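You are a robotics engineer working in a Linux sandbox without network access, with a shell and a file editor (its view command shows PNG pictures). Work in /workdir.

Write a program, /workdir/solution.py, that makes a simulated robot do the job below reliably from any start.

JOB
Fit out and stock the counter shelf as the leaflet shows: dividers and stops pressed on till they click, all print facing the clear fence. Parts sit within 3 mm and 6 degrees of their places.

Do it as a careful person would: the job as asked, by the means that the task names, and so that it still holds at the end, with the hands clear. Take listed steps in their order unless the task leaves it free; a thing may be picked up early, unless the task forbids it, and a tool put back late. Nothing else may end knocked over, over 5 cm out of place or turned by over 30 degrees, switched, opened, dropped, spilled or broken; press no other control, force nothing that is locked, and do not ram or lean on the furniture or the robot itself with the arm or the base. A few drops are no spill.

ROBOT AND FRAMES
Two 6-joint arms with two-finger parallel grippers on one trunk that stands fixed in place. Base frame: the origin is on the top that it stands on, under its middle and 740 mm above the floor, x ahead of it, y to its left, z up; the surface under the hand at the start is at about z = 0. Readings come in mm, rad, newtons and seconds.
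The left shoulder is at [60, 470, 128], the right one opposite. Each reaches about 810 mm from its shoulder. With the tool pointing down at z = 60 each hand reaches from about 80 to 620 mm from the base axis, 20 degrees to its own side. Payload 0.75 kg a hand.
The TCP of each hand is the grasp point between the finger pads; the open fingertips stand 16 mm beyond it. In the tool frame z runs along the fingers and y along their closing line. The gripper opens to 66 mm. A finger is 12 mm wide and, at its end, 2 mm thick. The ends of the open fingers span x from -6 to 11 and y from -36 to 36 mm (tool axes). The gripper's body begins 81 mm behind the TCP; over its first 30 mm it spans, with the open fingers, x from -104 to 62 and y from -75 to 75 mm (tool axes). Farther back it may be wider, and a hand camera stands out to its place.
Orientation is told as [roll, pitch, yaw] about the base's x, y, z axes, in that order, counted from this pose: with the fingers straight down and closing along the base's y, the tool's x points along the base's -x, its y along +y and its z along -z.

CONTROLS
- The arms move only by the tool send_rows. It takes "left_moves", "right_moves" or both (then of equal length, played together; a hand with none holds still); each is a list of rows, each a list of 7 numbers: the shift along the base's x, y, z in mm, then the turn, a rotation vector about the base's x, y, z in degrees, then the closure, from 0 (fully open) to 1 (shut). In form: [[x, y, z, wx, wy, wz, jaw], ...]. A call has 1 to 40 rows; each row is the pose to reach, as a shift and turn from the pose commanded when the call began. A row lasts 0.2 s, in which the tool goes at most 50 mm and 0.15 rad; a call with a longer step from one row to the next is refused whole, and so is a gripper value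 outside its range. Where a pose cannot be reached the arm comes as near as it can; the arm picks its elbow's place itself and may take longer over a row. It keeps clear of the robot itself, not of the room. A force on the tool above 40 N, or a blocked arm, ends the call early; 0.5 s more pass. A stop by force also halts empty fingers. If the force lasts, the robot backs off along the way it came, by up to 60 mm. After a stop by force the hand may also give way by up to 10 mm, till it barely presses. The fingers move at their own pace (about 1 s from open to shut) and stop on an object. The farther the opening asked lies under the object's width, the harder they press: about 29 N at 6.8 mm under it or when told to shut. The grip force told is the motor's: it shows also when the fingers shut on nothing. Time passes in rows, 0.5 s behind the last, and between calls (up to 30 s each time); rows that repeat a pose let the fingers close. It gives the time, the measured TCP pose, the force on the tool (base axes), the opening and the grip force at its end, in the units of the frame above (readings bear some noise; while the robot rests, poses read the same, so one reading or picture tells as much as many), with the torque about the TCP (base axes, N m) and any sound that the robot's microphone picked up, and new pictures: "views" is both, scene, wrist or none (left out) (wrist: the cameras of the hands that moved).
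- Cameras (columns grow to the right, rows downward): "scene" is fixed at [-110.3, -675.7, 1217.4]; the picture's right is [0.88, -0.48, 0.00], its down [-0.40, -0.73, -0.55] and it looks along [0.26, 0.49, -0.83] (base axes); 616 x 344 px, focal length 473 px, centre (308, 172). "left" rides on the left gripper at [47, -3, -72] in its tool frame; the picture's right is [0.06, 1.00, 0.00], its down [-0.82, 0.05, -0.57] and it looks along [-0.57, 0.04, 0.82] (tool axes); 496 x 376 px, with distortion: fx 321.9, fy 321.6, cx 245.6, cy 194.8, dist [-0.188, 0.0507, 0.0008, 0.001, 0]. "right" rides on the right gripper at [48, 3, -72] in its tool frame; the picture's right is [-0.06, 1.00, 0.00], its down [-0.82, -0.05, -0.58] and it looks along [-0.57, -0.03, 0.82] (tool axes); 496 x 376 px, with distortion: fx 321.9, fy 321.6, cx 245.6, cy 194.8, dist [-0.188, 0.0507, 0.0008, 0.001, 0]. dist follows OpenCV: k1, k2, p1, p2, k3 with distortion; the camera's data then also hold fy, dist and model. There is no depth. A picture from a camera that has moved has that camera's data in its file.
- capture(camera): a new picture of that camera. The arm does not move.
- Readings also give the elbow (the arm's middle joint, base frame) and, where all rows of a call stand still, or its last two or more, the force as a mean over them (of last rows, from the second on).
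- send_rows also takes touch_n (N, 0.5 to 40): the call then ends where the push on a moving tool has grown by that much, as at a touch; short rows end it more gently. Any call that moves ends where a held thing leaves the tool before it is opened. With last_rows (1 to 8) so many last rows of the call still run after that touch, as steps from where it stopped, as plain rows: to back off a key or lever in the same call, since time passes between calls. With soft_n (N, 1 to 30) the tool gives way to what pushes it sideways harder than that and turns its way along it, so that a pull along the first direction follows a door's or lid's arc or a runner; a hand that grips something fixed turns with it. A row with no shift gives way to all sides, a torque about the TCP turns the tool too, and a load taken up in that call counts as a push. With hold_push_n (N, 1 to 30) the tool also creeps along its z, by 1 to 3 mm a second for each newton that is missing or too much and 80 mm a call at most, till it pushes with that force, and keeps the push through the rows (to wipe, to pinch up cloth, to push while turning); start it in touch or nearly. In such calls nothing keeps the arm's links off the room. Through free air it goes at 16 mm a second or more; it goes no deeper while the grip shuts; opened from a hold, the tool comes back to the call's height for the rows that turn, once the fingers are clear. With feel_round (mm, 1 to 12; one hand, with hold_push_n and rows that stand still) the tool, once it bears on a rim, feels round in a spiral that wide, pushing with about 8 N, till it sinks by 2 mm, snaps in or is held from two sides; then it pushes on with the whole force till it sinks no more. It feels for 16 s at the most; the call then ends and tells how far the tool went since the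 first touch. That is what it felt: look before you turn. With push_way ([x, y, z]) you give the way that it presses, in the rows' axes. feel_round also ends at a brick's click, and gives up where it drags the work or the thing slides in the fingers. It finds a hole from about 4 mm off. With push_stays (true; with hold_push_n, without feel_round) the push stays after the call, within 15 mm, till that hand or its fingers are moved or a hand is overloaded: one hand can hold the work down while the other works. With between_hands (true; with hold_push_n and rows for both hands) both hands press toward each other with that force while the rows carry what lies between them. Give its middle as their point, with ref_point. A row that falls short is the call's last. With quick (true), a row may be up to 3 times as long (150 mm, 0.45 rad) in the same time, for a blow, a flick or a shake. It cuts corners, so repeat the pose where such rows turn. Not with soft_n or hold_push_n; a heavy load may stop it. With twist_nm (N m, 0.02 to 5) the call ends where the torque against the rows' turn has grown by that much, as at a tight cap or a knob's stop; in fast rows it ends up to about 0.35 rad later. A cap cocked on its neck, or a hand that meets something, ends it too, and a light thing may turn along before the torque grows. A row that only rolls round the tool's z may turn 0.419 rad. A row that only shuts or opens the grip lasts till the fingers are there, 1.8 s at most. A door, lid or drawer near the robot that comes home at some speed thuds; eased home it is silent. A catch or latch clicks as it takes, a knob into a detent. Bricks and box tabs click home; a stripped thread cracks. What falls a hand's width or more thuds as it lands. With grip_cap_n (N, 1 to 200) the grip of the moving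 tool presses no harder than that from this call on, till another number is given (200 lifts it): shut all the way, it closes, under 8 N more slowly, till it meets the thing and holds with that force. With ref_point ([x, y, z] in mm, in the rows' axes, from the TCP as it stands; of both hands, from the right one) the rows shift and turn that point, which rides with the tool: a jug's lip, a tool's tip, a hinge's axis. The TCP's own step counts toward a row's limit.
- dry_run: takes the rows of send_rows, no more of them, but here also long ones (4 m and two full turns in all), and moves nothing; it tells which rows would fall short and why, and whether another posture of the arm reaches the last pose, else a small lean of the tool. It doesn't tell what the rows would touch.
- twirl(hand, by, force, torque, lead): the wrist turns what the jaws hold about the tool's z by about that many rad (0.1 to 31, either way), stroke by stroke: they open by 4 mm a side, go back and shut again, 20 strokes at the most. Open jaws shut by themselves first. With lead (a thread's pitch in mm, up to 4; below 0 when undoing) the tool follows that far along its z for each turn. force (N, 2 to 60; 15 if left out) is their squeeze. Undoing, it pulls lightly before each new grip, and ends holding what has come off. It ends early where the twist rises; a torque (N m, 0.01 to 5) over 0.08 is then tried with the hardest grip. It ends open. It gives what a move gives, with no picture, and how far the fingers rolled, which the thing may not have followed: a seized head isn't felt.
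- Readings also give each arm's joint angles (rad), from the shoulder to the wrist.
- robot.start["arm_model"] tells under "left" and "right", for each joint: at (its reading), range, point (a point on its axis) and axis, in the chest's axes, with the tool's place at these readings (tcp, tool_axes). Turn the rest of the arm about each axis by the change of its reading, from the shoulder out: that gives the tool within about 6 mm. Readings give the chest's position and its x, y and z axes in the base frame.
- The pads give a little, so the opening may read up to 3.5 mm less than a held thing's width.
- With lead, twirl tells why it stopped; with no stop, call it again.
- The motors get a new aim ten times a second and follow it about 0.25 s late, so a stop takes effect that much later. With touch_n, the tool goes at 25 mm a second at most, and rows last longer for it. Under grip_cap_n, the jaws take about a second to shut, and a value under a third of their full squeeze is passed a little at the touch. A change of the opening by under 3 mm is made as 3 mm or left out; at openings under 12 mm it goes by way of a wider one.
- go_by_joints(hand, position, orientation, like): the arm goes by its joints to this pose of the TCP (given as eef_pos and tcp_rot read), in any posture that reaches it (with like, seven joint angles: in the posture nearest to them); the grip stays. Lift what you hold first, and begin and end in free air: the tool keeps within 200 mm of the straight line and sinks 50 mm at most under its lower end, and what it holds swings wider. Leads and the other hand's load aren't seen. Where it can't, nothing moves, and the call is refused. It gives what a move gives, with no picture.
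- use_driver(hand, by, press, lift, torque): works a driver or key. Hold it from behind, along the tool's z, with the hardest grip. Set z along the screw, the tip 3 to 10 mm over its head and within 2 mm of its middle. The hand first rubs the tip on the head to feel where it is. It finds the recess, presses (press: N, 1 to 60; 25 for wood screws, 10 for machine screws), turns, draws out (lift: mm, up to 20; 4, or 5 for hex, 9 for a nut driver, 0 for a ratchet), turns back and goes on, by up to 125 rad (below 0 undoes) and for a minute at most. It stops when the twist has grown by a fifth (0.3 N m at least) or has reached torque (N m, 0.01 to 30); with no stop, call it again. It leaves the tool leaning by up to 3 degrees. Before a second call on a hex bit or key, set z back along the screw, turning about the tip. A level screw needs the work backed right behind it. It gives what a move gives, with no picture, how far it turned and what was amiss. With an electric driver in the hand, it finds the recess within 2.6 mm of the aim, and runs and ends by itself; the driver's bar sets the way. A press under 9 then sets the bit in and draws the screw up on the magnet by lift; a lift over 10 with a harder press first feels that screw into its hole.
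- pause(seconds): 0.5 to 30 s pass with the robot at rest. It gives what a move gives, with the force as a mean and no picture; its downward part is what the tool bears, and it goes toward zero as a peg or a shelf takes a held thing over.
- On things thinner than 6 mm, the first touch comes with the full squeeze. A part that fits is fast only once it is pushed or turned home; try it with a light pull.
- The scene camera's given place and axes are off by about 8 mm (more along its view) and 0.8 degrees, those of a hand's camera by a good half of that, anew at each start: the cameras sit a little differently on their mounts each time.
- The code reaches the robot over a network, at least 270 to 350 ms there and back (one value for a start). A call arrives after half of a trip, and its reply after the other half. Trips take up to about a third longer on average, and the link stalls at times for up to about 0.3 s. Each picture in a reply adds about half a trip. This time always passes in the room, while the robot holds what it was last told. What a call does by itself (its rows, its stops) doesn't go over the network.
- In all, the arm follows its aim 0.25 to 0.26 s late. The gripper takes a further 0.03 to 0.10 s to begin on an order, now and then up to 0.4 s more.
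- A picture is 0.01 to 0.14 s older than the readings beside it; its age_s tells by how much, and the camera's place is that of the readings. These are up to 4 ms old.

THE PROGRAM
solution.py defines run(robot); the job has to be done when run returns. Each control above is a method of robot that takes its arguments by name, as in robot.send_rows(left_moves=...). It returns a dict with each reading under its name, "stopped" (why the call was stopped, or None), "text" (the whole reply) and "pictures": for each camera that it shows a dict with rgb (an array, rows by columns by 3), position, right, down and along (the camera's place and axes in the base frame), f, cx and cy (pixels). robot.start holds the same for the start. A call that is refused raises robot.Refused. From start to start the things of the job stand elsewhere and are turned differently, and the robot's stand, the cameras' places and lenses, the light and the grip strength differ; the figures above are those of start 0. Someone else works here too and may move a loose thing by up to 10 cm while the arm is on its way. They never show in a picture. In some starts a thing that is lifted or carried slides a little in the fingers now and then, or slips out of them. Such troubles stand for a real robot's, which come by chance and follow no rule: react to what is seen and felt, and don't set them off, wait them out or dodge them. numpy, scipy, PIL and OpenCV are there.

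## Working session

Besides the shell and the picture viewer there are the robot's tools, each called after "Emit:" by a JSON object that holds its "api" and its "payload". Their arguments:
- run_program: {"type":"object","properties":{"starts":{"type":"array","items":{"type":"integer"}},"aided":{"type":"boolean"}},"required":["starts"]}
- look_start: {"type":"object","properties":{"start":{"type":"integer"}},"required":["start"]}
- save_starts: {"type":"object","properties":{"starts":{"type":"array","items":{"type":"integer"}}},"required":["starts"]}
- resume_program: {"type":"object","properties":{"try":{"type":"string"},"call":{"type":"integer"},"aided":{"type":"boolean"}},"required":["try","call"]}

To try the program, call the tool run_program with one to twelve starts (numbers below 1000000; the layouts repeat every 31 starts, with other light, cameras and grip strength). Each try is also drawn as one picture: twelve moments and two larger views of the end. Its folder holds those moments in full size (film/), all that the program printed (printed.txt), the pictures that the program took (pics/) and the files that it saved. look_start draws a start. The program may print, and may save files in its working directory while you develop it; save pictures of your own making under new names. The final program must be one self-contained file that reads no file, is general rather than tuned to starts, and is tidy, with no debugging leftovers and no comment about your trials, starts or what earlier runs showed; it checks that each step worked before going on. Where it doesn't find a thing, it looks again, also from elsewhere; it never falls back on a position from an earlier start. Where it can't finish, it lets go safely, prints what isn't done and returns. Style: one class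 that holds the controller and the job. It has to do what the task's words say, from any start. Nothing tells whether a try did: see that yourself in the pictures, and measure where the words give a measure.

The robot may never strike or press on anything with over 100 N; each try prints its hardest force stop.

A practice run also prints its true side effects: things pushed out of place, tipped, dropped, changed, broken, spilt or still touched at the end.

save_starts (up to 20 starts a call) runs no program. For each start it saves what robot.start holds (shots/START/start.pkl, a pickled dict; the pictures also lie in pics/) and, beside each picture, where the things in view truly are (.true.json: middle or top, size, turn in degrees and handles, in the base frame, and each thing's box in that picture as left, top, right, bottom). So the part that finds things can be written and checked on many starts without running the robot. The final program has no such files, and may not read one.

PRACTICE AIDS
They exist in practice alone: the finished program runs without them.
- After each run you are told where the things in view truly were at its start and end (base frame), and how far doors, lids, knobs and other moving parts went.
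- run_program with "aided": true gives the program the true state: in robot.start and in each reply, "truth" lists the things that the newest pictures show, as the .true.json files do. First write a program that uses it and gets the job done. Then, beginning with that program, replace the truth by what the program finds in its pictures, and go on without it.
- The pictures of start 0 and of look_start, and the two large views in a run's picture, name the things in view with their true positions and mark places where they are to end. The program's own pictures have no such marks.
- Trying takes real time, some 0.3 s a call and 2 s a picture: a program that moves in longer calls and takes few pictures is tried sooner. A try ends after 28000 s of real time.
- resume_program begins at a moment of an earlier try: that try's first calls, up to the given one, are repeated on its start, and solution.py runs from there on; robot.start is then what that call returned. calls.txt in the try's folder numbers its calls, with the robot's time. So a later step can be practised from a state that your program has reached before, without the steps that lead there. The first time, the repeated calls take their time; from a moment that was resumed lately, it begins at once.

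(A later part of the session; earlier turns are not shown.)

```bash
cd /workdir && cat src/c_vision.py src/c_wsearch.py
```

```text
# ---------------------------------------------------------------- pictures

def make_view(picture):
    axes = np.array([picture['right'], picture['down'], picture['along']]).T
    rgb = np.ascontiguousarray(picture['rgb'])
    return Record(rgb=rgb, pose=pose(Rotation.from_matrix(axes).as_matrix(), picture['position']),
                  focal=np.array([picture['f'], picture.get('fy', picture['f'])]),
                  centre=np.array([picture['cx'], picture['cy']]),
                  lens=np.array(picture.get('dist', np.zeros(5)), float),
                  covered=np.zeros(rgb.shape[:2], bool), others=[], slopes=None, tints=None)


def project(view, points):
    """Pixels of points in the base frame, and their depths."""
    P = (points - view.pose[:3, 3]) @ view.pose[:3, :3]
    depth = np.maximum(P[..., 2], 1.0)
    x, y = P[..., 0] / depth, P[..., 1] / depth
    r = np.minimum(x * x + y * y, 1.8)
    k1, k2, p1, p2, k3 = view.lens
    gain = 1 + r * (k1 + r * (k2 + r * k3))
    bent = np.stack([x * gain + 2 * p1 * x * y + p2 * (r + 2 * x * x),
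                     y * gain + p1 * (r + 2 * y * y) + 2 * p2 * x * y], -1)
    return bent * view.focal + view.centre, P[..., 2]


def in_sight(view, points):
    """Which points fall on a part of the picture that the hand's own fingers leave free."""
    pixels, depth = project(view, points)
    height, width = view.covered.shape
    u, v = np.clip(pixels[..., 0], 0, width - 1).astype(int), np.clip(pixels[..., 1], 0, height - 1).astype(int)
    return (depth > 20) & (u > 2) & (u < width - 4) & (v > 2) & (v < height - 4) & ~view.covered[v, u]


def sample(image, pixels):
    grid = pixels.astype(np.float32).reshape(-1, pixels.shape[-2], 2)
    return cv2.remap(image, grid, None, cv2.INTER_LINEAR).reshape(pixels.shape[:-1] + image.shape[2:])


def finger_cover(view, tool, opening):
    """The pixels that the hand's own fingers fill."""
    wedge = np.zeros(view.covered.shape, np.uint8)
    for side in (1, -1):
        def corners(z, side=side):
            x0, x1, inner, outer = finger_section(z, opening)
            return [(x0, side * (inner + .045 * (TIP[2] - z)), z), (x1 - 1, side * (outer - 1), z),
                    (x1, side * inner, z), (x0, side * outer, z)]
        for z in np.arange(TIP[2], -50, -8):
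            pixels, depth = project(view, apply(tool, corners(z) + corners(z - 8)))
            if (depth > 8).all():
                cv2.fillConvexPoly(wedge, cv2.convexHull(np.round(pixels).astype(np.int32)), 1)
    dark = (cv2.blur(view.rgb, (3, 3)).max(2) < 55).astype(np.uint8)
    dark = cv2.morphologyEx(dark, cv2.MORPH_OPEN, np.ones((15, 15), np.uint8))
    dark[:int(view.centre[1])] = 0
    wedge |= dark & cv2.dilate(wedge, np.ones((61, 61), np.uint8))
    return cv2.dilate(wedge, cv2.getStructuringElement(cv2.MORPH_ELLIPSE, (9, 9))) > 0


def slopes(view):
    """Colour gradients along the columns and rows, relative to the brightness round about."""
    if view.slopes is None:
        image = cv2.GaussianBlur(view.rgb.astype(np.float32), (0, 0), .5)
        level = 32 * (cv2.GaussianBlur(image.mean(2), (0, 0), 8)[..., None] + 25)
        view.slopes = cv2.Scharr(image, -1, 1, 0) / level, cv2.Scharr(image, -1, 0, 1) / level
    return view.slopes


def visible_samples(view, shape, T, blockers):
    eye, points = apply(inverse(T), view.pose[:3, 3]), apply(T, shape.points)
    way = eye - shape.points
    way /= np.linalg.norm(way, axis=1)[:, None]
    facing = np.maximum(*[(way * n).sum(1) for n in shape.normals]) > .01
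    index = np.flatnonzero(facing & (np.abs((way * shape.tangents).sum(1)) < .985) & in_sight(view, points))
    index = index[~hidden(eye, shape.points[index], shape.solids, -.3)]
    return index[~hidden(view.pose[:3, 3], points[index], [*blockers, *view.others], 1.0)]


def find_edges(view, shape, T, index, reach):
    """For each edge sample: its normal in the picture, and the places and strengths of edges along that."""
    points = apply(T, shape.points[index])
    pixels = project(view, points)[0]
    along = project(view, points + .3 * shape.tangents[index] @ T[:3, :3].T)[0] - pixels
    along /= np.linalg.norm(along, axis=1)[:, None] + 1e-9
    across = np.c_[-along[:, 1], along[:, 0]]
    bright = ((project(view, points + .01 * shape.bright[index] @ T[:3, :3].T)[0] - pixels) * across).sum(1)
    offsets = np.arange(-reach - 1, reach + 1.01, .5)
    line = pixels[:, None] + offsets[None, :, None] * across[:, None]
    du, dv = [sum(sample(slope, line + s * along[:, None]) for s in (-1.5, 0, 1.5)) / 3 for slope in slopes(view)]
    rise = du * across[:, 0, None, None] + dv * across[:, 1, None, None]
    skew = du * along[:, 0, None, None] + dv * along[:, 1, None, None]
    size = np.sqrt((rise ** 2).mean(2))
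    middle = size[:, 1:-1]
    strength = np.maximum(middle - 1.5 * np.sqrt((skew ** 2).mean(2))[:, 1:-1], 0)
    strength *= (middle > size[:, :-2]) & (middle >= size[:, 2:])
    strength *= np.where(rise.sum(2)[:, 1:-1] * bright[:, None] < -1e-9, .03, 1)
    strength *= sample(view.covered.astype(np.float32), line)[:, 1:-1] < .5
    best, rows = np.argsort(-strength, axis=1)[:, :4], np.arange(len(index))[:, None]
    before, peak, after = size[rows, best], size[rows, best + 1], size[rows, best + 2]
    fine = np.clip(.5 * (before - after) / np.minimum(before - 2 * peak + after, -1e-9), -.5, .5)
    strength = strength[rows, best]
    strength = strength ** 2 / (strength ** 2 + .012 ** 2) * (strength / (strength[:, :1] + 1e-9)) ** .4
    return across, (pixels * across).sum(1)[:, None] + offsets[best + 1] + .5 * fine, strength


def edge_terms(view, shape, T, edges, frame, width):
    """Normal equations for a move of the shape, in the given frame, onto the edges; and the weight found and sought."""
    index, across, places, strength = edges
    points, axes, weights = apply(T, shape.points[index]), frame[:3, :3], shape.weights[index]
    here = (project(view, points + np.vstack([NOWHERE, .05 * axes.T])[:, None])[0] * across).sum(2)
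    slope = (here[1:] - here[0]).T / .05
    J = np.c_[slope, np.cross((points - frame[:3, 3]) @ axes, slope)]
    gaps = places - here[0][:, None]
    likely = strength * np.exp(-.5 * (gaps / width) ** 2)
    mass = likely.sum(1)
    weighted = J.T * (.3 * weights * mass / (mass + .15) / width ** 2)
    found = weights @ (strength * np.exp(-.5 * (gaps / .8) ** 2)).max(1)
    return weighted @ J, weighted @ ((likely * gaps).sum(1) / (mass + 1e-9)), found, weights.sum()


def edges_of(view, shape, T, reach, blockers):
    index = visible_samples(view, shape, T, blockers)
    return (index, *find_edges(view, shape, T, index, reach)) if len(index) > 3 else None


def widths(reach):
    return np.geomspace(.6 * reach, max(.25 * reach, .5), 4)


def twist_in(frame, T, guess):
    """The move, in the given frame, that leads from the guess to T."""
    change = inverse(frame) @ T @ inverse(guess) @ frame
    return np.r_[change[:3, 3], cv2.Rodrigues(change[:3, :3])[0][:, 0]]


def twisted(frame, twist, T):
    return frame @ from_twist(twist) @ inverse(frame) @ T


def fit_shape(views, shape, guess, frame, spread, reaches=(8, 4, 2), blockers=(), start=None):
    """Lays the shape's edges on those in the views.

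    spread tells how far the pose may lie from the guess, as shifts and turns in the given frame.
    The result holds the pose, the share of the visible edges that were found and their count.
    """
    T, prior = guess if start is None else start, np.diag(1 / np.array(spread, float) ** 2)
    result = Record(pose=T, score=0.0, count=0, information=prior)
    for reach in reaches:
        seen = [(view, edges) for view in views if (edges := edges_of(view, shape, T, reach, blockers))]
        if not seen:
            return result
        for width in widths(reach):
            H, g, found, sought = map(sum, zip(*[edge_terms(view, shape, T, edges, frame, width) for view, edges in seen]))
            T = twisted(frame, np.linalg.solve(H + prior, g - prior @ twist_in(frame, T, guess)), T)
        result = Record(pose=rigid(T), score=found / sought, count=sum(len(edges[0]) for _, edges in seen),
                        information=H + prior)
    return result


def fit_together(own, witness, bodies, frame, spread):
    """Refines the bodies (shape, pose, guess, spread, blockers) and the witness's pose, which has this spread."""
    movers = [*bodies, witness]
    prior = np.diag(1 / np.r_[np.ravel([body.spread for body in bodies]), spread] ** 2)
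    blocks = np.eye(len(prior)).reshape(len(movers), 6, -1)
    for reach in (3, 2):
        seen = [(view, body, block - (view is witness) * blocks[-1], edges)
                for body, block in zip(bodies, blocks) for view in (own, witness)
                if (edges := edges_of(view, body.shape, body.pose, reach, body.blockers))]
        for width in widths(reach):
            H, g = prior.copy(), -prior @ np.ravel([twist_in(frame, mover.pose, mover.guess) for mover in movers])
            for view, body, block, edges in seen:
                terms = edge_terms(view, body.shape, body.pose, edges, frame, width)
                H, g = H + block.T @ terms[0] @ block, g + block.T @ terms[1]
            for mover, twist in zip(movers, np.linalg.solve(H, g).reshape(-1, 6)):
                mover.pose = rigid(twisted(frame, twist, mover.pose))


def best_fit(views, shape, guess, frame, spread, tries, reaches=(8, 4, 2), blockers=()):
    """The best of several fits that begin at poses scattered round the guess."""
    draws = np.random.default_rng(0).normal(size=(tries, 6)) * spread * .7
    draws[0] = 0
    fits = [fit_shape(views, shape, guess, frame, spread, reaches, blockers, twisted(frame, d, guess)) for d in draws]
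    most = max(fit.count for fit in fits) + 1
    return max(fits, key=lambda fit: fit.score * min(1, 1.25 * fit.count / most)
               - norm(twist_in(frame, fit.pose, guess) / spread) ** 2 / (most + 40))


# ---------------------------------------------------------------- colours and plans
# A tint is (red over green, blue over green, lightness), each as a logarithm and relative to the table.

COLOURS = {
    'shelf': ((-.25, .065, -2.2), (.0, .25, .15)),
    'holder': ((.09, -.42, -.9), (.3, -.07, .2)),
    'stop': ((.32, -2.5, -1.4), (1.0, -.2, .3)),
    'green': ((-1.5, -1.3, -1.1), (-.25, -.2, .3)),
    'blue': ((-.9, .28, -1.5), (-.05, 1.2, .3)),
    'red': ((.42, -.06, -1.6), (2.2, .45, .3)),
    'band': ((-.15, -3.0, -1.4), (.15, -.7, .2)),
    'table': ((-.03, -.035, -.5), (.03, .02, .25)),
    'paper': ((-.02, .0, .06), (.08, .09, .9)),
}
WORK_AREA = (-70, -720), (720, 620)


def log_tints(rgb):
    red, green, blue = np.moveaxis(np.log(rgb.astype(np.float32) + 8), -1, 0)
    return np.stack([red - green, blue - green, (red + green + blue) / 3], -1)


def table_tint(views):
    """The commonest tint of the table's top in these views."""
    cells = plan_cells((100, -500), (500, 500), 0, 15).reshape(-1, 3)
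    tints = np.vstack([log_tints(sample(cv2.blur(view.rgb, (5, 5)), project(view, cells)[0]))[in_sight(view, cells)]
                       for view in views])
    tint = np.median(tints, 0)
    for width in (2, 1, 1):
        tint = np.median(tints[(np.abs(tints - tint) < width * np.array([.025, .025, .3])).all(1)], 0)
    return tint


def tints(view):
    if view.tints is None:
        view.tints = log_tints(cv2.GaussianBlur(view.rgb.astype(np.float32), (0, 0), .9)) - view.hand.table
    return view.tints


def coloured(view, colour):
    low, high = COLOURS[colour]
    return ((tints(view) > low) & (tints(view) < high)).all(2).astype(np.float32)


def bright_lines(view):
    """How far each pixel stands out as part of a thin, pale line."""
    light = cv2.GaussianBlur(log_tints(view.rgb)[..., 2], (0, 0), .7)
    ridge = cv2.morphologyEx(light, cv2.MORPH_TOPHAT, cv2.getStructuringElement(cv2.MORPH_ELLIPSE, (9, 9)))
    pale = (np.abs(tints(view)[..., :2] - (0, .03)) < .06).all(2) & (tints(view)[..., 2] > -.1)
    return cv2.dilate(np.clip(ridge / .12, 0, 1) * pale, np.ones((2, 2))).astype(np.float32)


def plan_cells(low, high, z, size):
    x, y = np.meshgrid(np.arange(low[0], high[0], size), np.arange(low[1], high[1], size))
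    return np.stack([x, y, np.full_like(x, z)], -1).astype(float)


def plan_of(views, images, cells):
    """The mean of the images over a level grid of cells, and by how much the views see each cell."""
    total, seen = np.zeros((2, *cells.shape[:2]), np.float32)
    for view, image in zip(views, images):
        distance = np.linalg.norm(cells - view.pose[:3, 3], axis=2)
        weight = in_sight(view, cells) * np.minimum(1, (450 / distance) ** 4)
        total += weight * sample(image, project(view, cells)[0])
        seen += weight
    return total / (seen + 1e-6), seen


def best_places(plan, cells, template, angles, count):
    """The poses, with their scores, at which a template of rectangles (x0, y0, x1, y1, weight) fits best."""
    size = cells[0, 1, 0] - cells[0, 0, 0]
    reach = int(1.42 * np.abs(np.array(template)[:, :4]).max() / size) + 1
    x, y = np.meshgrid(*[np.arange(-reach, reach + 1) * size] * 2)
    scores, apart = [], np.maximum(1.9 * np.array(template[0][2:4]), 14)
    for angle in np.radians(angles):
        u, v = x * np.cos(angle) + y * np.sin(angle), y * np.cos(angle) - x * np.sin(angle)
        kernel = np.zeros_like(u)
        for x0, y0, x1, y1, weight in template:
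            inside = (np.clip(np.minimum(u - x0, x1 - u) / size + .5, 0, 1)
                      * np.clip(np.minimum(v - y0, y1 - v) / size + .5, 0, 1))
            kernel += weight * inside / inside.sum()
        scores.append(cv2.filter2D(plan, -1, kernel, borderType=cv2.BORDER_CONSTANT))
    best, which, places = np.max(scores, 0), np.argmax(scores, 0), []
    for _ in range(count):
        k = np.unravel_index(best.argmax(), best.shape)
        places.append((float(best[k]), on_table(*cells[k][:2], angles[which[k]])))
        best[(np.abs(apply(inverse(places[-1][1]), cells)[..., :2]) < apart).all(2)] = -1
    return places


def outlined(a, b, rim):
    """A template for a rectangle with half sides a and b that stands out from a rim round it."""
    share = a * b / ((a + rim) * (b + rim) - a * b)
    return [(-a, -b, a, b, 1 + share), (-a - rim, -b - rim, a + rim, b + rim, -1 - share)]


def lying(kind):
    """The pose of a stop or divider that lies on its side, centred over the origin."""
    top, foot = SHAPES[kind].high[2], SHAPES[kind].high[1]
    tilt = np.arctan((foot - 1.5) / (top - 11))
    T = about('x', 90 + np.degrees(tilt)) @ shift(z=-top / 2)
    return shift(z=-apply(T, [(0, -1.5, top)])[0, 2]) @ T


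def search_plan(colour, height, cell, template, step, least, poses):
    return Record(colour=colour, height=height, cell=cell, template=template, angles=np.arange(0, 180, step),
                  least=least, poses=poses)


EITHER_WAY = [np.eye(4), about('z', 180)]
SEARCHES = {
    'shelf': search_plan('shelf', DECK, 6, outlined(148, 78, 25), 5, .3, EITHER_WAY),
    'holder': search_plan('holder', 12, 4, outlined(145, 37, 15), 3, .25, EITHER_WAY),
    'divider': search_plan(None, 55, 2, [(-46, -1.5, 46, 1.5, 1.5), (-62, -7, 62, 7, -1.5)], 2, .2, [np.eye(4)]),
    'stop': search_plan('stop', 8, 3, outlined(17, 20, 8), 15, .3,
                        [about('z', degrees) @ lying('stop') for degrees in range(0, 360, 30)]),
    **{kind: search_plan(kind, c, 3, outlined(a / 2, b / 2, 10), 6, .25,
                         [about('z', degrees) for degrees in (0, 90, 45, -45)])
       for kind, (a, b, c) in PACK_SIZES.items()},
}
RESTING = (8, 8, 1.5, .01, .01, .15)


def likely_places(kind, views, area, count):
    """Poses on the table where the views' colours suggest a thing of this kind."""
    spec = SEARCHES[kind]
    cells = plan_cells(*area, spec.height, spec.cell)
    plan, seen = plan_of(views, [coloured(v, spec.colour) if spec.colour else bright_lines(v) for v in views], cells)
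    places = best_places(plan * (seen > .03), cells, spec.template, spec.angles, count)
    return [(score, place) for score, place in places if score > spec.least]


def view_worth(view, shape, T, blockers):
    """How much of the shape the view shows, and from how near."""
    return len(visible_samples(view, shape, T, blockers)) / norm(view.pose[:3, 3] - T[:3, 3])


def best_views(views, shape, T, blockers, count):
    worth = [view_worth(view, shape, T, blockers) for view in views]
    return [views[k] for k in np.argsort(worth)[::-1][:count] if worth[k] > .3 * max(worth)]


def search(kind, shape, views, area, count, blockers):
    """Fits of the things of this kind in the area, the best first."""
    fits = []
    for likeness, place in likely_places(kind, views, area, count):
        poses = [place @ T for T in SEARCHES[kind].poses]
        near = best_views(views, shape, poses[0], blockers, 4)
        fit = max((fit_shape(near, shape, T, place, RESTING, (7, 4, 2), blockers) for T in poses),
                  key=lambda fit: fit.score)
        fit.likeness = likeness
        if all(norm(fit.pose[:3, 3] - other.pose[:3, 3]) > 15 for other in fits):
            fits.append(fit)
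    return sorted(fits, key=lambda fit: -fit.score * fit.likeness)


def face_points(view, kind, T, side, blockers):
    """The points that the view shows of a thing's front (side -1) or back (side 1), where print may lie."""
    a, b, top = SHAPES[kind].high
    low, high = (top - 42, top - 14) if kind == 'header' else (12, top - 12)
    points = apply(T, np.random.default_rng(0).uniform((11 - a, 0, low), (a - 11, 0, high), (60, 3)) + (0, side * b, 0))
    way = view.pose[:3, 3] - points.mean(0)
    facing = side * T[:3, 1] @ way > .2 * norm(way) and norm(way) < 650
    return points[facing & in_sight(view, points) & ~hidden(view.pose[:3, 3], points, blockers + view.others, 2.0)]


def print_evidence(views, kind, T, blockers):
    """Above zero if the print lies on the front at this pose, below if on the back; near zero if unseen."""
    evidence = 0.0
    for side in (-1, 1):
        found = [tint for view in views if len(points := face_points(view, kind, T, side, blockers))
                 for tint in sample(tints(view), project(view, points)[0])]
        if len(found) > 15:
            printed = (np.abs(np.array(found)[:, :2] - (0, .02)).max(1) > .12).mean()
            evidence += -side * (printed - .5) * min(len(found), 120) / 60
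    return evidence


def find_leaflets(views):
    """Solids for the leaflets, which lean back from the edge where the table's colour ends."""
    cells = plan_cells((330, -700), (720, 900), 0, 5)
    paper, table = [plan_of(views, [coloured(v, colour) for v in views], cells)[0] for colour in ('paper', 'table')]
    template = [(-210, 5, 210, 70, 1.3), (-210, -35, 210, -5, -.7), (-240, 0, -212, 30, -.1), (212, 0, 240, 30, -.1)]
    places = best_places(paper * (1 - table) - .5 * table, cells, template, np.arange(-120, -59, 2), 2)
    return [solid(place @ about('x', -28), (-218, -3, 0), (218, 90, 303)) for score, place in places if score > .45]


def bare_table(views, cells):
    """How surely each cell shows the bare table."""
    return plan_of(views, [coloured(view, 'table') for view in views], cells)[0]
```

```bash
cd /workdir && cat src/d_paths.py src/d_plan.py
```

```text
# ---------------------------------------------------------------- paths

TRUNK = [solid(np.eye(4), (-52, -52, 0), (52, 52, 100)), solid(np.eye(4), (-250, -45, 0), (25, 45, 800))]
UNSEEN_TABLE = [solid(np.eye(4), (-100, -900, 0), (900, 900, 150)), solid(np.eye(4), (480, -900, 0), (900, 900, 265))]
SIGHT = 20.0
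FLOOR = 88.0


def tool_pose(position, yaw, pitch=0.0):
    return shift(*position) @ about('z', yaw) @ about('y', pitch) @ DOWN


def looking_pose(hand, target, distance, azimuth, elevation):
    """The tool's pose that shows the target in the free part of the hand's picture."""
    T = tool_pose(target, azimuth, elevation + SIGHT - 90)
    return T @ shift(*(-hand.camera[:3, 3] - distance * about('y', -SIGHT)[:3, 2]))


def spaced(arm, waypoints, pace):
    """Joint angles along the waypoints, about pace mm apart."""
    dense = [waypoints[0]]
    for a, b in zip(waypoints, waypoints[1:]):
        dense += list(np.linspace(a, b, 2 + int(np.abs(b - a).max() / .1))[1:])
    poses = [forward(arm, q)[0] for q in dense]
    steps = [difference(b, a) for a, b in zip(poses, poses[1:])]
    lengths = np.cumsum([0] + [max(norm(d[:3]), 330 * norm(d[3:]), 1e-6) for d in steps])
    marks = np.linspace(0, lengths[-1], 2 + int(lengths[-1] / pace))[1:]
    return np.array([np.interp(marks, lengths, joint) for joint in np.array(dense).T]).T


def straight_line(arm, q, goal):
    """Joint angles that lead the tool straight to the goal, or None."""
    start = forward(arm, q)[0]
    way, line = difference(goal, start), []
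    for part in np.linspace(0, 1, 2 + int(max(norm(way[:3]), 200 * norm(way[3:])) / 15))[1:]:
        q = solve_joints(arm, moved(start, way * part), q)
        if q is None:
            return None
        line.append(q)
    return line


def hand_solids(hand):
    """The gripper and what it holds, in the tool's frame."""
    held = solids_of(hand.held.kind, hand.held.pose) if hand.held else []
    return np.array([*gripper_solids(hand.opening), *held])


def link_solid(a, b, radius):
    way = (b - a) / norm(b - a)
    side = np.cross(way, (0, 0, 1) if abs(way[2]) < .9 else (1, 0, 0))
    side /= norm(side)
    return solid(pose(np.c_[way, side, np.cross(way, side)], a), (-radius,) * 3, (norm(b - a) + radius, radius, radius))


def arm_solids(arm, q, opening):
    T, _, points = forward(arm, q)
    corners = [points[1] * (1, 1, 0), *points[1:5]]
    return [*T @ gripper_solids(opening), *[link_solid(a, b, 42) for a, b in zip(corners, corners[1:])]]


def arm_room(arm, carried, q, solids):
    """The tool's pose, and how far the forearm and what it carries are from the solids and from the table."""
    T, _, joints = forward(arm, q)
    moving = np.array([*T @ carried, link_solid(joints[2], joints[4], 36)])
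    return Record(pose=T, gap=clearance(moving, solids), height=lowest(moving))


def raised(arm, q, height, pull):
    """The posture with the wrist that much higher and nearer its shoulder, or None."""
    T, _, joints = forward(arm, q)
    out = (joints[4] - joints[1]) * (1, 1, 0)
    return solve_joints(arm, shift(*(UP * height - pull * out / norm(out))) @ T, q)


def find_route(arm, carried, start, goal, solids, floor, margin=30.0):
    """Waypoints in joint angles from start to goal that keep the margin and the floor, as far as the two ends allow."""
    solids = np.array(solids)
    ends = [arm_room(arm, carried, q, solids) for q in (start, goal)]

    def free(a, b):
        for q in spaced(arm, [a, b], 20):
            room, gap, height = arm_room(arm, carried, q, solids), margin, floor
            for end in ends:
                way = difference(room.pose, end.pose)
                gap = min(gap, min(end.gap, .75 * end.gap) - 1.5 + .1 * norm(way[:3]))
                height = min(height, end.height - 3 + 2 * max(0, norm(way[:2]) + 100 * norm(way[3:]) - 15))
            if room.gap < gap or room.height < height:
                return False
        return True

    def exits(q):
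        lifted = [raised(arm, q, height, pull) for height, pull in
                  ((50, 0), (100, 0), (60, 40), (150, 0), (130, 70), (200, 130), (120, 170), (0, 110), (260, 220))]
        backed = solve_joints(arm, forward(arm, q)[0] @ shift(z=-90), q)
        return [q] + [end for end in (*lifted[:2], backed, *lifted[2:]) if end is not None and free(q, end)]

    if free(start, goal):
        return [goal]
    pairs = sorted(itertools.product(enumerate(exits(start)), enumerate(exits(goal))), key=lambda p: p[0][0] + p[1][0])
    for (_, a), (_, b) in pairs:
        if free(a, b):
            return [a, b, goal]
    for (_, a), (_, b) in pairs[::3]:
        folded = [np.r_[q[0], -.45, 1.6, 0, 1.9, q[5]] for q in (a, b)]
        if free(a, folded[0]) and free(*folded) and free(folded[1], b):
            return [a, *folded, b, goal]
    return None


# ---------------------------------------------------------------- calibration

def corrected_arm(hand, errors):
    """The arm up to the true fingers, given the errors of its six joints and of its camera's mount."""
    mount = hand.camera @ from_twist(errors[6:]) @ inverse(hand.camera)
    return Record(**{**vars(hand.model), 'zero': hand.model.zero - errors[:6],
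                     'tool': hand.model.tool @ mount})


ERROR_SPREAD = np.array([.03, .015, .015, .05, .05, .05, 4, 4, 6, .006, .006, .006])
SIGHTING_SPREAD = np.array([.6, .6, .6, .002, .002, .002])


def make_sighting(view, fit):
    """The shelf as the camera sees it, and the weights for a misfit, taken in the shelf's frame."""
    camera = inverse(fit.pose) @ view.pose
    R = camera[:3, :3]
    carry = np.block([[R, np.cross(camera[:3, 3], R.T).T], [np.zeros((3, 3)), R]]) * SIGHTING_SPREAD
    covariance = np.linalg.inv(fit.information) + carry @ carry.T
    return Record(hand=view.hand, q=view.q, shelf=inverse(camera), weights=np.linalg.inv(np.linalg.cholesky(covariance)))


def fit_errors(hands, sightings, shelf):
    """The errors of each arm and the shelf's pose that explain the sightings, and each one's misfit."""
    def misfits(x):
        arms = {hand.name: corrected_arm(hand, errors * ERROR_SPREAD) for hand, errors in zip(hands, x[3:].reshape(-1, 12))}
        T = on_table(*x[:3])
        return np.array([s.weights @ twist_in(T, forward(arms[s.hand.name], s.q)[0] @ s.hand.camera @ s.shelf, T)
                         for s in sightings])

    def residuals(x):
        rows = misfits(x)
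        squares = (rows ** 2).sum(1, keepdims=True) / 30 + 1e-9
        return np.r_[(rows * np.sqrt(np.log1p(squares) / squares)).ravel(), x[3:]]

    x = np.concatenate([[*shelf[:2, 3], heading(shelf)], *[hand.errors / ERROR_SPREAD for hand in hands]])
    x = least_squares(lambda x: np.r_[misfits(x).ravel(), x[3:]], x, loss='soft_l1', f_scale=3, max_nfev=15).x
    x = least_squares(residuals, x, max_nfev=15).x
    return x[3:].reshape(-1, 12) * ERROR_SPREAD, on_table(*x[:3]), np.linalg.norm(misfits(x), axis=1)


# ---------------------------------------------------------------- grasps

# Where each part belongs, in the shelf's frame and in the leaflet's order.
PLACES = {
    'stop': [shift(x, STUD_Y, DECK) for x in STUDS],
    'divider': [shift(x, RAIL_Y, DECK) @ about('z', 90) for x in RAILS],
    'fence': [shift(0, FENCE_Y, DECK)],
    **{kind: [shift(x, PACK_Y, DECK)] for kind, x in zip(PACK_SIZES, STUDS)},
    'header': [shift(0, HEADER_Y, DECK)],
}
PRINTED, CLICKING, PANELS = (*PACK_SIZES, 'header'), ('stop', 'divider'), ('fence', 'header')

# For a part that stands: the fingertips' height on it and their places along it, the tool's greatest lean,
# the play on each side as they come down, and the heights over its seat at which it arrives and enters its place.
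HOLDS = {
    'stop': Record(height=22, along=(0,), lean=30, play=9, hover=40, entry=8),
    'divider': Record(height=35, along=(0, 38), lean=35, play=9, hover=40, entry=8),
    'fence': Record(height=23.5, along=(0, 30, 55, 65, 75, 85, 95, 105), lean=40, play=6, hover=40, entry=10),
    'header': Record(height=112, along=(0, 20, 40, 60), lean=35, play=10, hover=45, entry=20),
    'green': Record(height=47, along=(0, 12, 25), lean=50, play=10.5, hover=70, entry=11),
    'blue': Record(height=68, along=(0, 8), lean=50, play=10.5, hover=70, entry=11),
    'red': Record(height=54, along=(0, 10, 18), lean=50, play=10.5, hover=70, entry=11),
}
RISE = 40.0
RELEASE = 10.0
DETOUR = 8.0
SPARE_TRAVEL = np.array([.005, .05, .03, .05, .04, .1])


def make_grasp(tips, lean, width, play, cost):
    """A grasp whose fingertips lie at the pose tips, in the part's frame, and close along its y."""
    return Record(pose=tips @ about('y', lean) @ DOWN @ shift(*-TIP), tips=tips[:3, 3], width=width,
                  opening=min(width + 2 * play, FULL_OPENING), cost=cost + (lean / 15) ** 2)


def standing_grasps(kind):
    hold, (a, b, _) = HOLDS[kind], SHAPES[kind].high
    places, leans = {side * x for x in hold.along for side in (1, -1)}, range(-hold.lean, hold.lean + 1, 5)
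    ways = [(yaw, 2 * b if kind in PACK_SIZES else 3.5) for yaw in (0, 180)]
    grasps = [make_grasp(about('z', yaw) @ shift(x, 0, hold.height), lean, width, hold.play, (3 * x / a) ** 2)
              for (yaw, width), x, lean in itertools.product(ways, places, leans)]
    grasps = [grasp for grasp in grasps if clearance(grasp.pose @ GRIPPER_BODY, SHAPES[kind].solids) > 8]
    return sorted(grasps, key=lambda grasp: grasp.cost)


def lying_grasps():
    """Grasps across the foot of a stop that lies on its side."""
    T = lying('stop')
    foot = apply(T, (0, 0, 7))
    grasps = [make_grasp(inverse(T) @ shift(0, foot[1], 3.5 + 5.5 * np.sin(np.radians(abs(lean)))) @ about('z', yaw)
                         @ about('x', skew), lean, 32, 9, (skew / 5) ** 2)
              for yaw in (90, 270) for lean in range(-40, 41, 5) for skew in (0, 5, -5, 10, -10)]
    return sorted(grasps, key=lambda grasp: grasp.cost)


STANDING_GRASPS = {kind: standing_grasps(kind) for kind in HOLDS}
LYING_GRASPS = {'stop': lying_grasps()}


def stands(T):
    return T[2, 2] > .9


def grasps_at(kind, T):
    return STANDING_GRASPS[kind] if stands(T) else LYING_GRASPS.get(kind, [])


def standing_grasp(kind, grasp):
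    return kind not in LYING_GRASPS or abs(grasp.pose[1, 1]) > .7


def fit_to_insert(kind, grasp):
    """A part that has to click is pushed home only by a grasp over its middle."""
    return kind not in CLICKING or (standing_grasp(kind, grasp) and abs(grasp.tips[0]) < 10)


def held_grasp(grasp, in_hand):
    """The grasp as it has turned out, given the part's pose in the hand."""
    return Record(**{**vars(grasp), 'pose': inverse(in_hand), 'tips': apply(inverse(in_hand), TIP), 'cost': 0.0})


def reaches(arm, T, opening, solids, rise=RISE, room=2.5):
    """Whether the tool can come straight down to this pose from that much higher."""
    q = natural_joints(arm, T)
    if q is None or np.min([q - arm.limits[:, 0], arm.limits[:, 1] - q] - SPARE_TRAVEL) < 0:
        return False
    lifts = np.array([shift(z=z) @ T for z in (0, rise / 2, rise)])[:, None]
    body = arm_room(arm, GRIPPER_BODY, q, solids)
    return (body.gap > 2 * room and body.height > 15 and clearance(lifts @ GRIPPER_BODY, solids) > 2 * room
            and clearance(lifts @ finger_solids(opening), solids) > room
            and solve_joints(arm, shift(z=rise) @ T, q) is not None)


def pinched(in_hand, grasp):
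    """The part's pose in the hand once the shut fingers have squared and centred it."""
    way = in_hand[:3, :3] @ np.round(grasp.pose[:3, 1])
    tips = apply(in_hand, grasp.tips)
    return rigid(shift(tips[0], 0, tips[2]) @ pose(turn(np.cross(way, (0, 1, 0)))) @ shift(*-tips) @ in_hand)


def can_share(giver, taker):
    """Whether both grippers find room on the part."""
    if clearance(giver.grasp.pose @ GRIPPER_BODY, taker.grasp.pose @ GRIPPER_BODY) < 20:
        return False
    coming = [taker.grasp.pose @ shift(z=-back) @ gripper_solids(taker.grasp.opening) for back in (0, RISE)]
    return clearance(coming, giver.grasp.pose @ gripper_solids(giver.grasp.width + RELEASE)) > 5


def find_meeting(giver, taker, solids):
    """A pose in the air at which a part can pass from one hold (hand and grasp) to the other, or None."""
    holds = (giver, taker)
    tips = (giver.grasp.tips + taker.grasp.tips) / 2
    wrists = [apply(hold.grasp.pose, (0, 0, -200)) - tips for hold in holds]
    across = unit(wrists[0] - wrists[1]) * SIDE[giver.hand.name]
    ahead = unit(np.cross(across, wrists[0] + wrists[1]))
    upright = inverse(pose(np.c_[ahead, across, np.cross(ahead, across)], tips))
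    for (x, y, z), yaw, pitch in MEETINGS:
        T = shift(x, y, z) @ about('z', yaw) @ about('y', pitch) @ upright
        postures = [natural_joints(hold.hand.arm, T @ hold.grasp.pose) for hold in holds]
        if all(q is not None and np.min([q - hold.hand.arm.limits[:, 0], hold.hand.arm.limits[:, 1] - q]) > .1
               and solve_joints(hold.hand.arm, T @ hold.grasp.pose @ shift(z=-2 * RISE), q) is not None
               and (room := arm_room(hold.hand.arm, gripper_solids(hold.grasp.opening), q, solids)).gap > 40
               and room.height > FLOOR for hold, q in zip(holds, postures)):
            return T
    return None


MEETINGS = [((x, y, z), yaw, pitch) for z in (135, 190, 290) for yaw in (0, 25, -25) for pitch in (0, -20)
            for x in (300, 370, 230) for y in (0, 60, -60)]


# ---------------------------------------------------------------- where to look from

SURVEY = [(240, -30, 0), (450, -8, 0), (450, 22, 0), (240, 25, 0), (320, -15, -150), (330, 40, -70), (450, 48, 0),
          (460, 66, -70), (460, 72, 0), (430, 72, 85), (320, 50, 150), (240, 72, 35), (260, 62, 0)]
SECOND_SURVEY = [(340, -40, 50), (440, 5, 60), (340, 10, 0), (440, 35, -50), (440, 40, 130), (340, 55, 20),
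                 (450, 70, 150), (340, 72, -110), (220, 45, 100), (220, 0, -90)]
SHELF_VIEWS = [(0, 42, 400), (35, 55, 330), (70, 65, 300), (130, 75, 290), (0, 70, 290), (-30, 50, 330),
               (-70, 60, 320), (-130, 75, 290)]
OUTLOOKS = list(itertools.product(range(0, 360, 20), ((70, 240), (50, 230), (32, 230), (60, 320), (40, 310), (25, 320),
                                                      (50, 420), (32, 420))))
ROUGH_VIEW = np.array([12, 12, 10, .045, .045, .05])
TRUE_VIEW = np.array([2.5, 2.5, 2.5, .008, .008, .008])
IN_HAND = np.array([4, .4, 4, .012, .08, .012])
IN_OTHER_HAND = np.array([5, 5, 5, .05, .05, .05])
ON_TABLE = np.array([7, 7, 2, .01, .01, .08])
NEAR_GUESS = np.array([3, 3, 3, .03, .03, .03])
LEAST_SCORE = .45
FINE = np.array([.5, .5, 1.5, .012, .012, .006])
FAIR = np.array([1.5, 1.5, 1.5, .03, .03, .025])
FREE = (50, 50, 50, .3, .3, .3)
WIDE = (24, 12, 6, 3, 2)


def make_thing(kind, base=None, T=np.eye(4)):
    """A thing whose pose is given on its base: a hand, another thing, or None for the table."""
    return Record(kind=kind, base=base, pose=T, lost=base is None, print_known=kind not in PRINTED)
```

```bash
cd /workdir && cat src/e_control.py
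```

```text
# ---------------------------------------------------------------- the controller and the job

class ShelfFitter:
    def __init__(self, robot):
        self.robot = robot
        self.hands = []
        for name in HANDS:
            model = make_arm(robot.start['arm_model'][name], np.array(robot.start['chest position']))
            self.hands.append(Record(name=name, model=model, arm=model, errors=np.zeros(12), jaw=0.0,
                                     lead=np.zeros(6), held=None, grasp=None))
        self.read(robot.start)
        for hand in self.hands:
            hand.aim, hand.sight = hand.q.copy(), make_view(robot.start['pictures'][hand.name])
            hand.camera = inverse(self.pose_of(hand)) @ hand.sight.pose
        self.body = TRUNK + [solid(shift(*hand.model.points[1][:2]), (-a, -a, 0), (a, a, top))
                             for hand in self.hands for a, top in ((72, 12), (48, 165))]
        self.fixtures, self.views = self.body + UNSEEN_TABLE, []
        self.shelf, self.holder = make_thing('shelf'), make_thing('holder')
        self.things = [self.shelf, self.holder,
                       make_thing('fence', self.holder, shift(0, -HOLDER_SLOTS, HOLDER_FLOOR)),
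                       make_thing('header', self.holder, shift(0, HOLDER_SLOTS, HOLDER_FLOOR)),
                       *[make_thing(kind) for kind in (*PACK_SIZES, *CLICKING) for _ in PLACES[kind]]]

    # ------------------------------------------------------------ where things are

    def other(self, hand):
        return self.hands[hand is self.hands[0]]

    def pose_of(self, item):
        """The pose of a hand's tool or of a thing."""
        if item is None:
            return np.eye(4)
        return forward(item.arm, item.q)[0] if hasattr(item, 'arm') else self.pose_of(item.base) @ item.pose

    def put(self, thing, T, base):
        thing.base, thing.pose = base, rigid(inverse(self.pose_of(base)) @ T)

    def shape_of(self, thing):
        """The thing's shape with all that it carries."""
        shape = SHAPES[thing.kind]
        for part in self.things:
            if part.base is thing:
                shape = joined(shape, SHAPES[part.kind], part.pose)
        return shape

    def solids(self, *but):
        """The fixtures and all things whose place is known, but for these and what they carry."""
        unknown = [*but, *[thing for thing in self.things if thing.lost]]
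        return self.fixtures + [box for thing in self.things
                                if not any(item is thing or item is thing.base for item in unknown)
                                for box in solids_of(thing.kind, self.pose_of(thing))]

    def solids_of_arm(self, hand):
        return arm_solids(hand.arm, hand.q, hand.opening)

    def floor(self):
        """The height that a travelling hand keeps: above all things whose place is unknown."""
        return max([FLOOR] + [self.shape_of(thing).high[2] + 12 for thing in self.things if thing.lost])

    # ------------------------------------------------------------ moving

    def read(self, reply):
        self.reply = reply
        for hand in self.hands:
            R = Rotation.from_euler('xyz', reply[f'{hand.name}_tcp_rot']).as_matrix()
            q = np.array(reply[f'{hand.name}_joint angles'])[JOINTS]
            T, J, _ = forward(hand.model, q)
            error = difference(pose(R, reply[f'{hand.name}_eef_pos']) @ DOWN, T) * POSE_WEIGHTS
            J = J * POSE_WEIGHTS[:, None]
            hand.q = q + np.linalg.solve(J.T @ J + 25 * np.eye(6), J.T @ error)
            hand.opening = reply[f'{hand.name}_opening']
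            hand.force = np.array(reply[f'{hand.name}_contact_force'])

    def send(self, hand, aims, **options):
        """Commands these joint angles in turn. False if the arm was stopped or fell short."""
        for first in range(0, len(aims), 40):
            start = forward(hand.model, hand.aim)[0]
            steps = [difference(forward(hand.model, aim)[0], start) for aim in aims[first:first + 40]]
            rows = [[*map(float, np.r_[step[:3], np.degrees(step[3:])]), hand.jaw] for step in steps]
            self.read(self.robot.send_rows(**{f'{hand.name}_moves': rows}, **options))
            hand.aim = aims[first + len(rows) - 1].copy()
            if self.reply['stopped'] or 'out of reach' in self.reply['text']:
                hand.aim = hand.q.copy()
                return False
        return True

    def follow(self, hand, waypoints, pace=40.0, **options):
        """Leads the joints along the waypoints, pace mm a row, with each aim ahead by the joint's dead band."""
        start, lead, aims = hand.q, hand.lead, []
        hand.aim, path = start + lead, spaced(hand.model, [start, *waypoints], pace)
        for before, q in zip([start, *path], path):
            lead = np.clip(lead + 8 * (q - before), -DEAD_BAND, DEAD_BAND)
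            aims.append(q + lead)
        done = self.send(hand, aims + aims[-1:], **options)
        slack = np.clip(hand.aim - hand.q, -.8 * DEAD_BAND, .8 * DEAD_BAND)
        stuck = (np.abs(hand.q - start) < .002) & (np.abs(path - start).max() < .3)
        hand.lead = np.where(stuck, slack, lead) if done else np.zeros(6)
        return done

    def glide(self, hand, goal, pace=12.0, **options):
        """Takes the tool to the goal in a straight line."""
        line = straight_line(hand.arm, hand.q, goal)
        return line is not None and self.follow(hand, line, pace, **options)

    def settle(self, hand, goal, point=TIP, within=FINE):
        """Trims the joints till the point, given in the tool's frame, lies at its goal. The wrist does most."""
        for _ in range(8):
            error = difference(goal @ shift(*point), self.pose_of(hand) @ shift(*point)) / within
            if np.abs(error).max() < 1:
                return True
            J = jacobian_at(hand.arm, hand.q, point) / np.array(within)[:, None]
            step = np.linalg.solve(J.T @ J + np.diag(1 / TRIM ** 2), J.T @ error)
            against = (step * hand.lead < 0) & (np.abs(step) < .35 * DEAD_BAND)
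            step = np.linalg.solve(J.T @ J + np.diag(1 / TRIM ** 2 + 1e9 * against), J.T @ error)
            if not self.follow(hand, [hand.q + step], 12) or norm(hand.force) > 14:
                return False
        return False

    def set_opening(self, hand, opening):
        if abs(hand.jaw - (1 - opening / FULL_OPENING)) > .005:
            hand.jaw = float(1 - opening / FULL_OPENING)
            self.send(hand, [hand.aim] * 2)

    def travel(self, hand, goal):
        """Takes the hand round all obstacles to the goal, a pose or joint angles."""
        q = goal if goal.ndim == 1 else natural_joints(hand.arm, goal)
        solids = self.solids(hand) + self.solids_of_arm(self.other(hand))
        route = None if q is None else find_route(hand.arm, hand_solids(hand), hand.q, q, solids, self.floor())
        return route is not None and self.follow(hand, route)

    def park(self, hand):
        T = tool_pose((330, SIDE[hand.name] * 520, 330), 0)
        return norm(self.pose_of(hand)[:3, 3] - T[:3, 3]) < 40 or self.travel(hand, T)

    # ------------------------------------------------------------ looking

    def capture(self, hand):
        view = make_view(self.robot.capture(camera=hand.name)['pictures'][hand.name])
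        view.hand, view.q, view.others = hand, hand.q.copy(), self.solids_of_arm(self.other(hand))
        view.pose = self.pose_of(hand) @ hand.camera
        view.covered = finger_cover(view, self.pose_of(hand), hand.opening)
        return view

    def find_fingers(self, hand):
        """Measures where the open fingers stand before the hand's camera."""
        view, T = self.capture(hand), self.pose_of(hand)
        hand.sight.covered, view.covered = view.covered, np.zeros_like(view.covered)
        fit = best_fit([view], finger_edges(hand.opening), T, T, (6, 6, 8, .006, .006, .006), 12, WIDE)
        if fit.score > .7:
            hand.camera = inverse(fit.pose) @ T @ hand.camera
            hand.arm = corrected_arm(hand, hand.errors)
        return fit.score > .7

    def look_from(self, hand, poses):
        """A view from the first of these tool poses that the hand gets to, or None."""
        for T in poses:
            if self.travel(hand, T):
                return self.capture(hand)
        return None

    def look_at(self, target, worth):
        """A view of the target by an empty hand, from where a picture would have the greatest worth; or None."""
        options = []
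        for hand in self.hands:
            if hand.held is None:
                busy = self.solids_of_arm(self.other(hand)) if self.other(hand).held else []
                solids, gripper = np.array(self.solids() + busy), gripper_solids(FULL_OPENING)
                for azimuth, (elevation, distance) in OUTLOOKS:
                    q = natural_joints(hand.arm, looking_pose(hand, target, distance, azimuth, elevation))
                    room = None if q is None else arm_room(hand.arm, gripper, q, solids)
                    if room and room.gap > 35 and room.height > self.floor() - 10:
                        view = Record(**{**vars(hand.sight), 'pose': room.pose @ hand.camera, 'others': busy})
                        options.append((worth(view), hand, q))
        for value, hand, q in sorted(options, key=lambda option: -option[0])[:8]:
            if self.other(hand).held is None:
                self.park(self.other(hand))
            if value > 0 and self.travel(hand, q):
                self.set_opening(hand, FULL_OPENING)
                return self.capture(hand)
        return None

    def refit(self, views, thing, spread, tries=8):
        """Corrects the thing's pose by the views. False if they don't show it near there."""
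        T, shape = self.pose_of(thing), self.shape_of(thing)
        held = thing.base is views[0].hand
        frame = self.pose_of(thing.base) @ shift(*TIP) if held else shift(*apply(T, SHAPES[thing.kind].middle))
        fit = best_fit(views, shape, T, frame, spread, tries, WIDE, self.solids(thing))
        seen = fit.score > LEAST_SCORE and fit.count > 15
        if seen:
            self.put(thing, fit.pose, thing.base)
        return seen

    def sweep(self, hand, stations):
        """Views of the table from stations given as radius and azimuth about the shoulder, and the hand's roll."""
        views, side = [], SIDE[hand.name]
        for radius, azimuth, roll in stations:
            place = apply(on_table(*hand.model.points[1][:2], -side * azimuth), (radius, 0, 305))
            views.append(self.look_from(hand, [tool_pose(place, -side * (azimuth + roll))]))
        self.park(hand)
        return [view for view in views if view]

    # ------------------------------------------------------------ taking stock

    def survey(self):
        """Calibrates the hands and looks over the table."""
        for hand in self.hands:
            self.park(hand)
        for hand in self.hands:
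            for yaw in (0, -60, 60):
                if self.travel(hand, tool_pose((300, SIDE[hand.name] * 400, 320), yaw * SIDE[hand.name])):
                    if self.find_fingers(hand):
                        break
            views = self.sweep(hand, SURVEY)
            hand.table = table_tint(views)
            self.views += views
        if not self.calibrate():
            for hand in self.hands:
                self.views += self.sweep(hand, SECOND_SURVEY)
            require(self.calibrate(), 'the shelf was not found')
        self.fixtures = self.body + find_leaflets(self.views)
        self.find_lost(self.views, WORK_AREA)

    def calibrate(self):
        """Finds the shelf and, from how the cameras see it, the errors of both arms."""
        shape, trials = SHAPES['shelf'], []
        for _, place in likely_places('shelf', self.views, WORK_AREA, 1):
            for view, way in itertools.product(best_views(self.views, shape, place, [], 3), EITHER_WAY):
                trials.append((best_fit([view], shape, place @ way, view.pose, ROUGH_VIEW, 10, WIDE).score, place @ way))
        if not trials or max(score for score, _ in trials) < .55:
            return False
        shelf = max(trials, key=lambda trial: trial[0])[1]
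        for hand in self.hands:
            middle = shelf[:3, 3] + UP * DECK
            x, y, _ = middle - hand.model.points[1]
            for azimuth, elevation, distance in SHELF_VIEWS:
                azimuth = np.degrees(np.arctan2(y, x)) - SIDE[hand.name] * azimuth
                view = self.look_from(hand, [looking_pose(hand, middle, distance + more, azimuth, elevation - more / 8)
                                             for more in (0, 60, 130, 200)])
                self.views += [view] if view else []
            self.park(hand)
        sightings = {}
        for count, tries, spread in ((3, 12, ROUGH_VIEW), (6, 5, ROUGH_VIEW / 3), (14, 1, ROUGH_VIEW / 6)):
            for hand in self.hands:
                for view in best_views([v for v in self.views if v.hand is hand], shape, shelf, [], count):
                    if id(view) not in sightings:
                        fit = best_fit([view], shape, shelf, view.pose, spread, tries, WIDE[2 * (tries == 1):])
                        fit = fit_shape([view], shape, fit.pose, fit.pose, FREE, (3, 2))
                        if fit.score > .55 and fit.count > 300:
                            sightings[id(view)] = make_sighting(view, fit)
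            if not sightings:
                return False
            errors, shelf, _ = fit_errors(self.hands, list(sightings.values()), shelf)
            for hand, own in zip(self.hands, errors):
                hand.errors, hand.arm = own, corrected_arm(hand, own)
            for view in self.views:
                view.pose = forward(view.hand.arm, view.q)[0] @ view.hand.camera
        self.shelf.pose, self.shelf.lost = shelf, False
        return all(sum(s.hand is hand for s in sightings.values()) >= 3 for hand in self.hands)

    def find_lost(self, views, area):
        """Places the lost things where the views suggest them and a close look bears that out."""
        for kind in SEARCHES:
            alike = [thing for thing in self.things if thing.kind == kind]
            lost = [thing for thing in alike if thing.lost]
            fits = search(kind, self.shape_of(lost[0]), views, area, 2 * len(alike) + 1, self.solids()) if lost else []
            for fit in fits:
                if lost and fit.score > .25 and clearance(solids_of(kind, fit.pose), self.solids()) > -4:
                    thing = lost[-1]
                    thing.pose, thing.lost, thing.print_known = fit.pose, False, kind not in PRINTED
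                    thing.lost = not self.inspect(thing)
                    lost = lost if thing.lost else lost[:-1]

    def inspect(self, thing):
        """Takes a close look at the thing. False if it isn't there."""
        T, shape, blockers = self.pose_of(thing), self.shape_of(thing), self.solids(thing)
        view = self.look_at(apply(T, shape.middle), lambda view: view_worth(view, shape, T, blockers))
        return view is not None and self.refit([view], thing, ON_TABLE)

    def search_again(self, thing, widely):
        """Looks for a lost thing round where it was, or all over the table."""
        for hand in self.hands:
            self.park(hand)
        if widely:
            views = [view for hand in self.hands if hand.held is None for view in self.sweep(hand, SURVEY + SECOND_SURVEY)]
            return self.find_lost(views, WORK_AREA)
        spot, views = thing.pose[:3, 3] * (1, 1, 0), []
        cells = plan_cells(spot - 130, spot + 131, 20, 26).reshape(-1, 3)
        shown = np.zeros(len(cells))

        def showing(view):
            return in_sight(view, cells) & ~hidden(view.pose[:3, 3], cells, self.solids() + view.others)

        def worth(view):
            apart = min([norm(view.pose[:3, 3] - other.pose[:3, 3]) for other in views] + [200])
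            return showing(view) @ .4 ** shown * apart * -view.pose[2, 2] / norm(view.pose[:3, 3] - spot) ** .5

        while len(views) < 3 and (view := self.look_at(spot, worth)):
            views.append(view)
            shown += showing(view)
        reach = 130 + 2 * norm(SHAPES[thing.kind].high[:2])
        return self.find_lost(views, (spot - reach, spot + reach))

    def read_print(self, thing):
        """Looks at the thing's faces till it is sure which one bears the print, and makes that its front."""
        T, blockers, views = self.pose_of(thing), self.solids(thing), []

        def worth(view):
            apart = min([norm(view.pose[:3, 3] - other.pose[:3, 3]) for other in views] + [150])
            way = view.pose[:3, 3] - apply(T, SHAPES[thing.kind].middle)
            shown = len(face_points(view, thing.kind, T, np.sign(way @ T[:3, 1]), blockers))
            return shown * abs(way @ T[:3, 1]) * apart / norm(way) ** 1.5

        for least in (.4, .4, .3, .1):
            view = self.look_at(apply(T, SHAPES[thing.kind].high * (0, 0, .6)), worth)
            require(view, f'the faces of the {thing.kind} cannot be seen')
            views.append(view)
            self.expect(view, thing)
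            T = self.pose_of(thing)
            evidence = print_evidence(views, thing.kind, T, blockers)
            if abs(evidence) > least:
                thing.pose, thing.print_known = thing.pose @ EITHER_WAY[int(evidence < 0)], True
                return
        require(False, f'the print on the {thing.kind} cannot be made out')

    def expect(self, view, thing):
        """Corrects the pose of a thing that stands on the table, or of what it stands in; else that is lost."""
        whole = thing.base or thing
        whole.lost = not self.refit([view], whole, ON_TABLE)
        require(not whole.lost, f'the {whole.kind} is not where it was')
```

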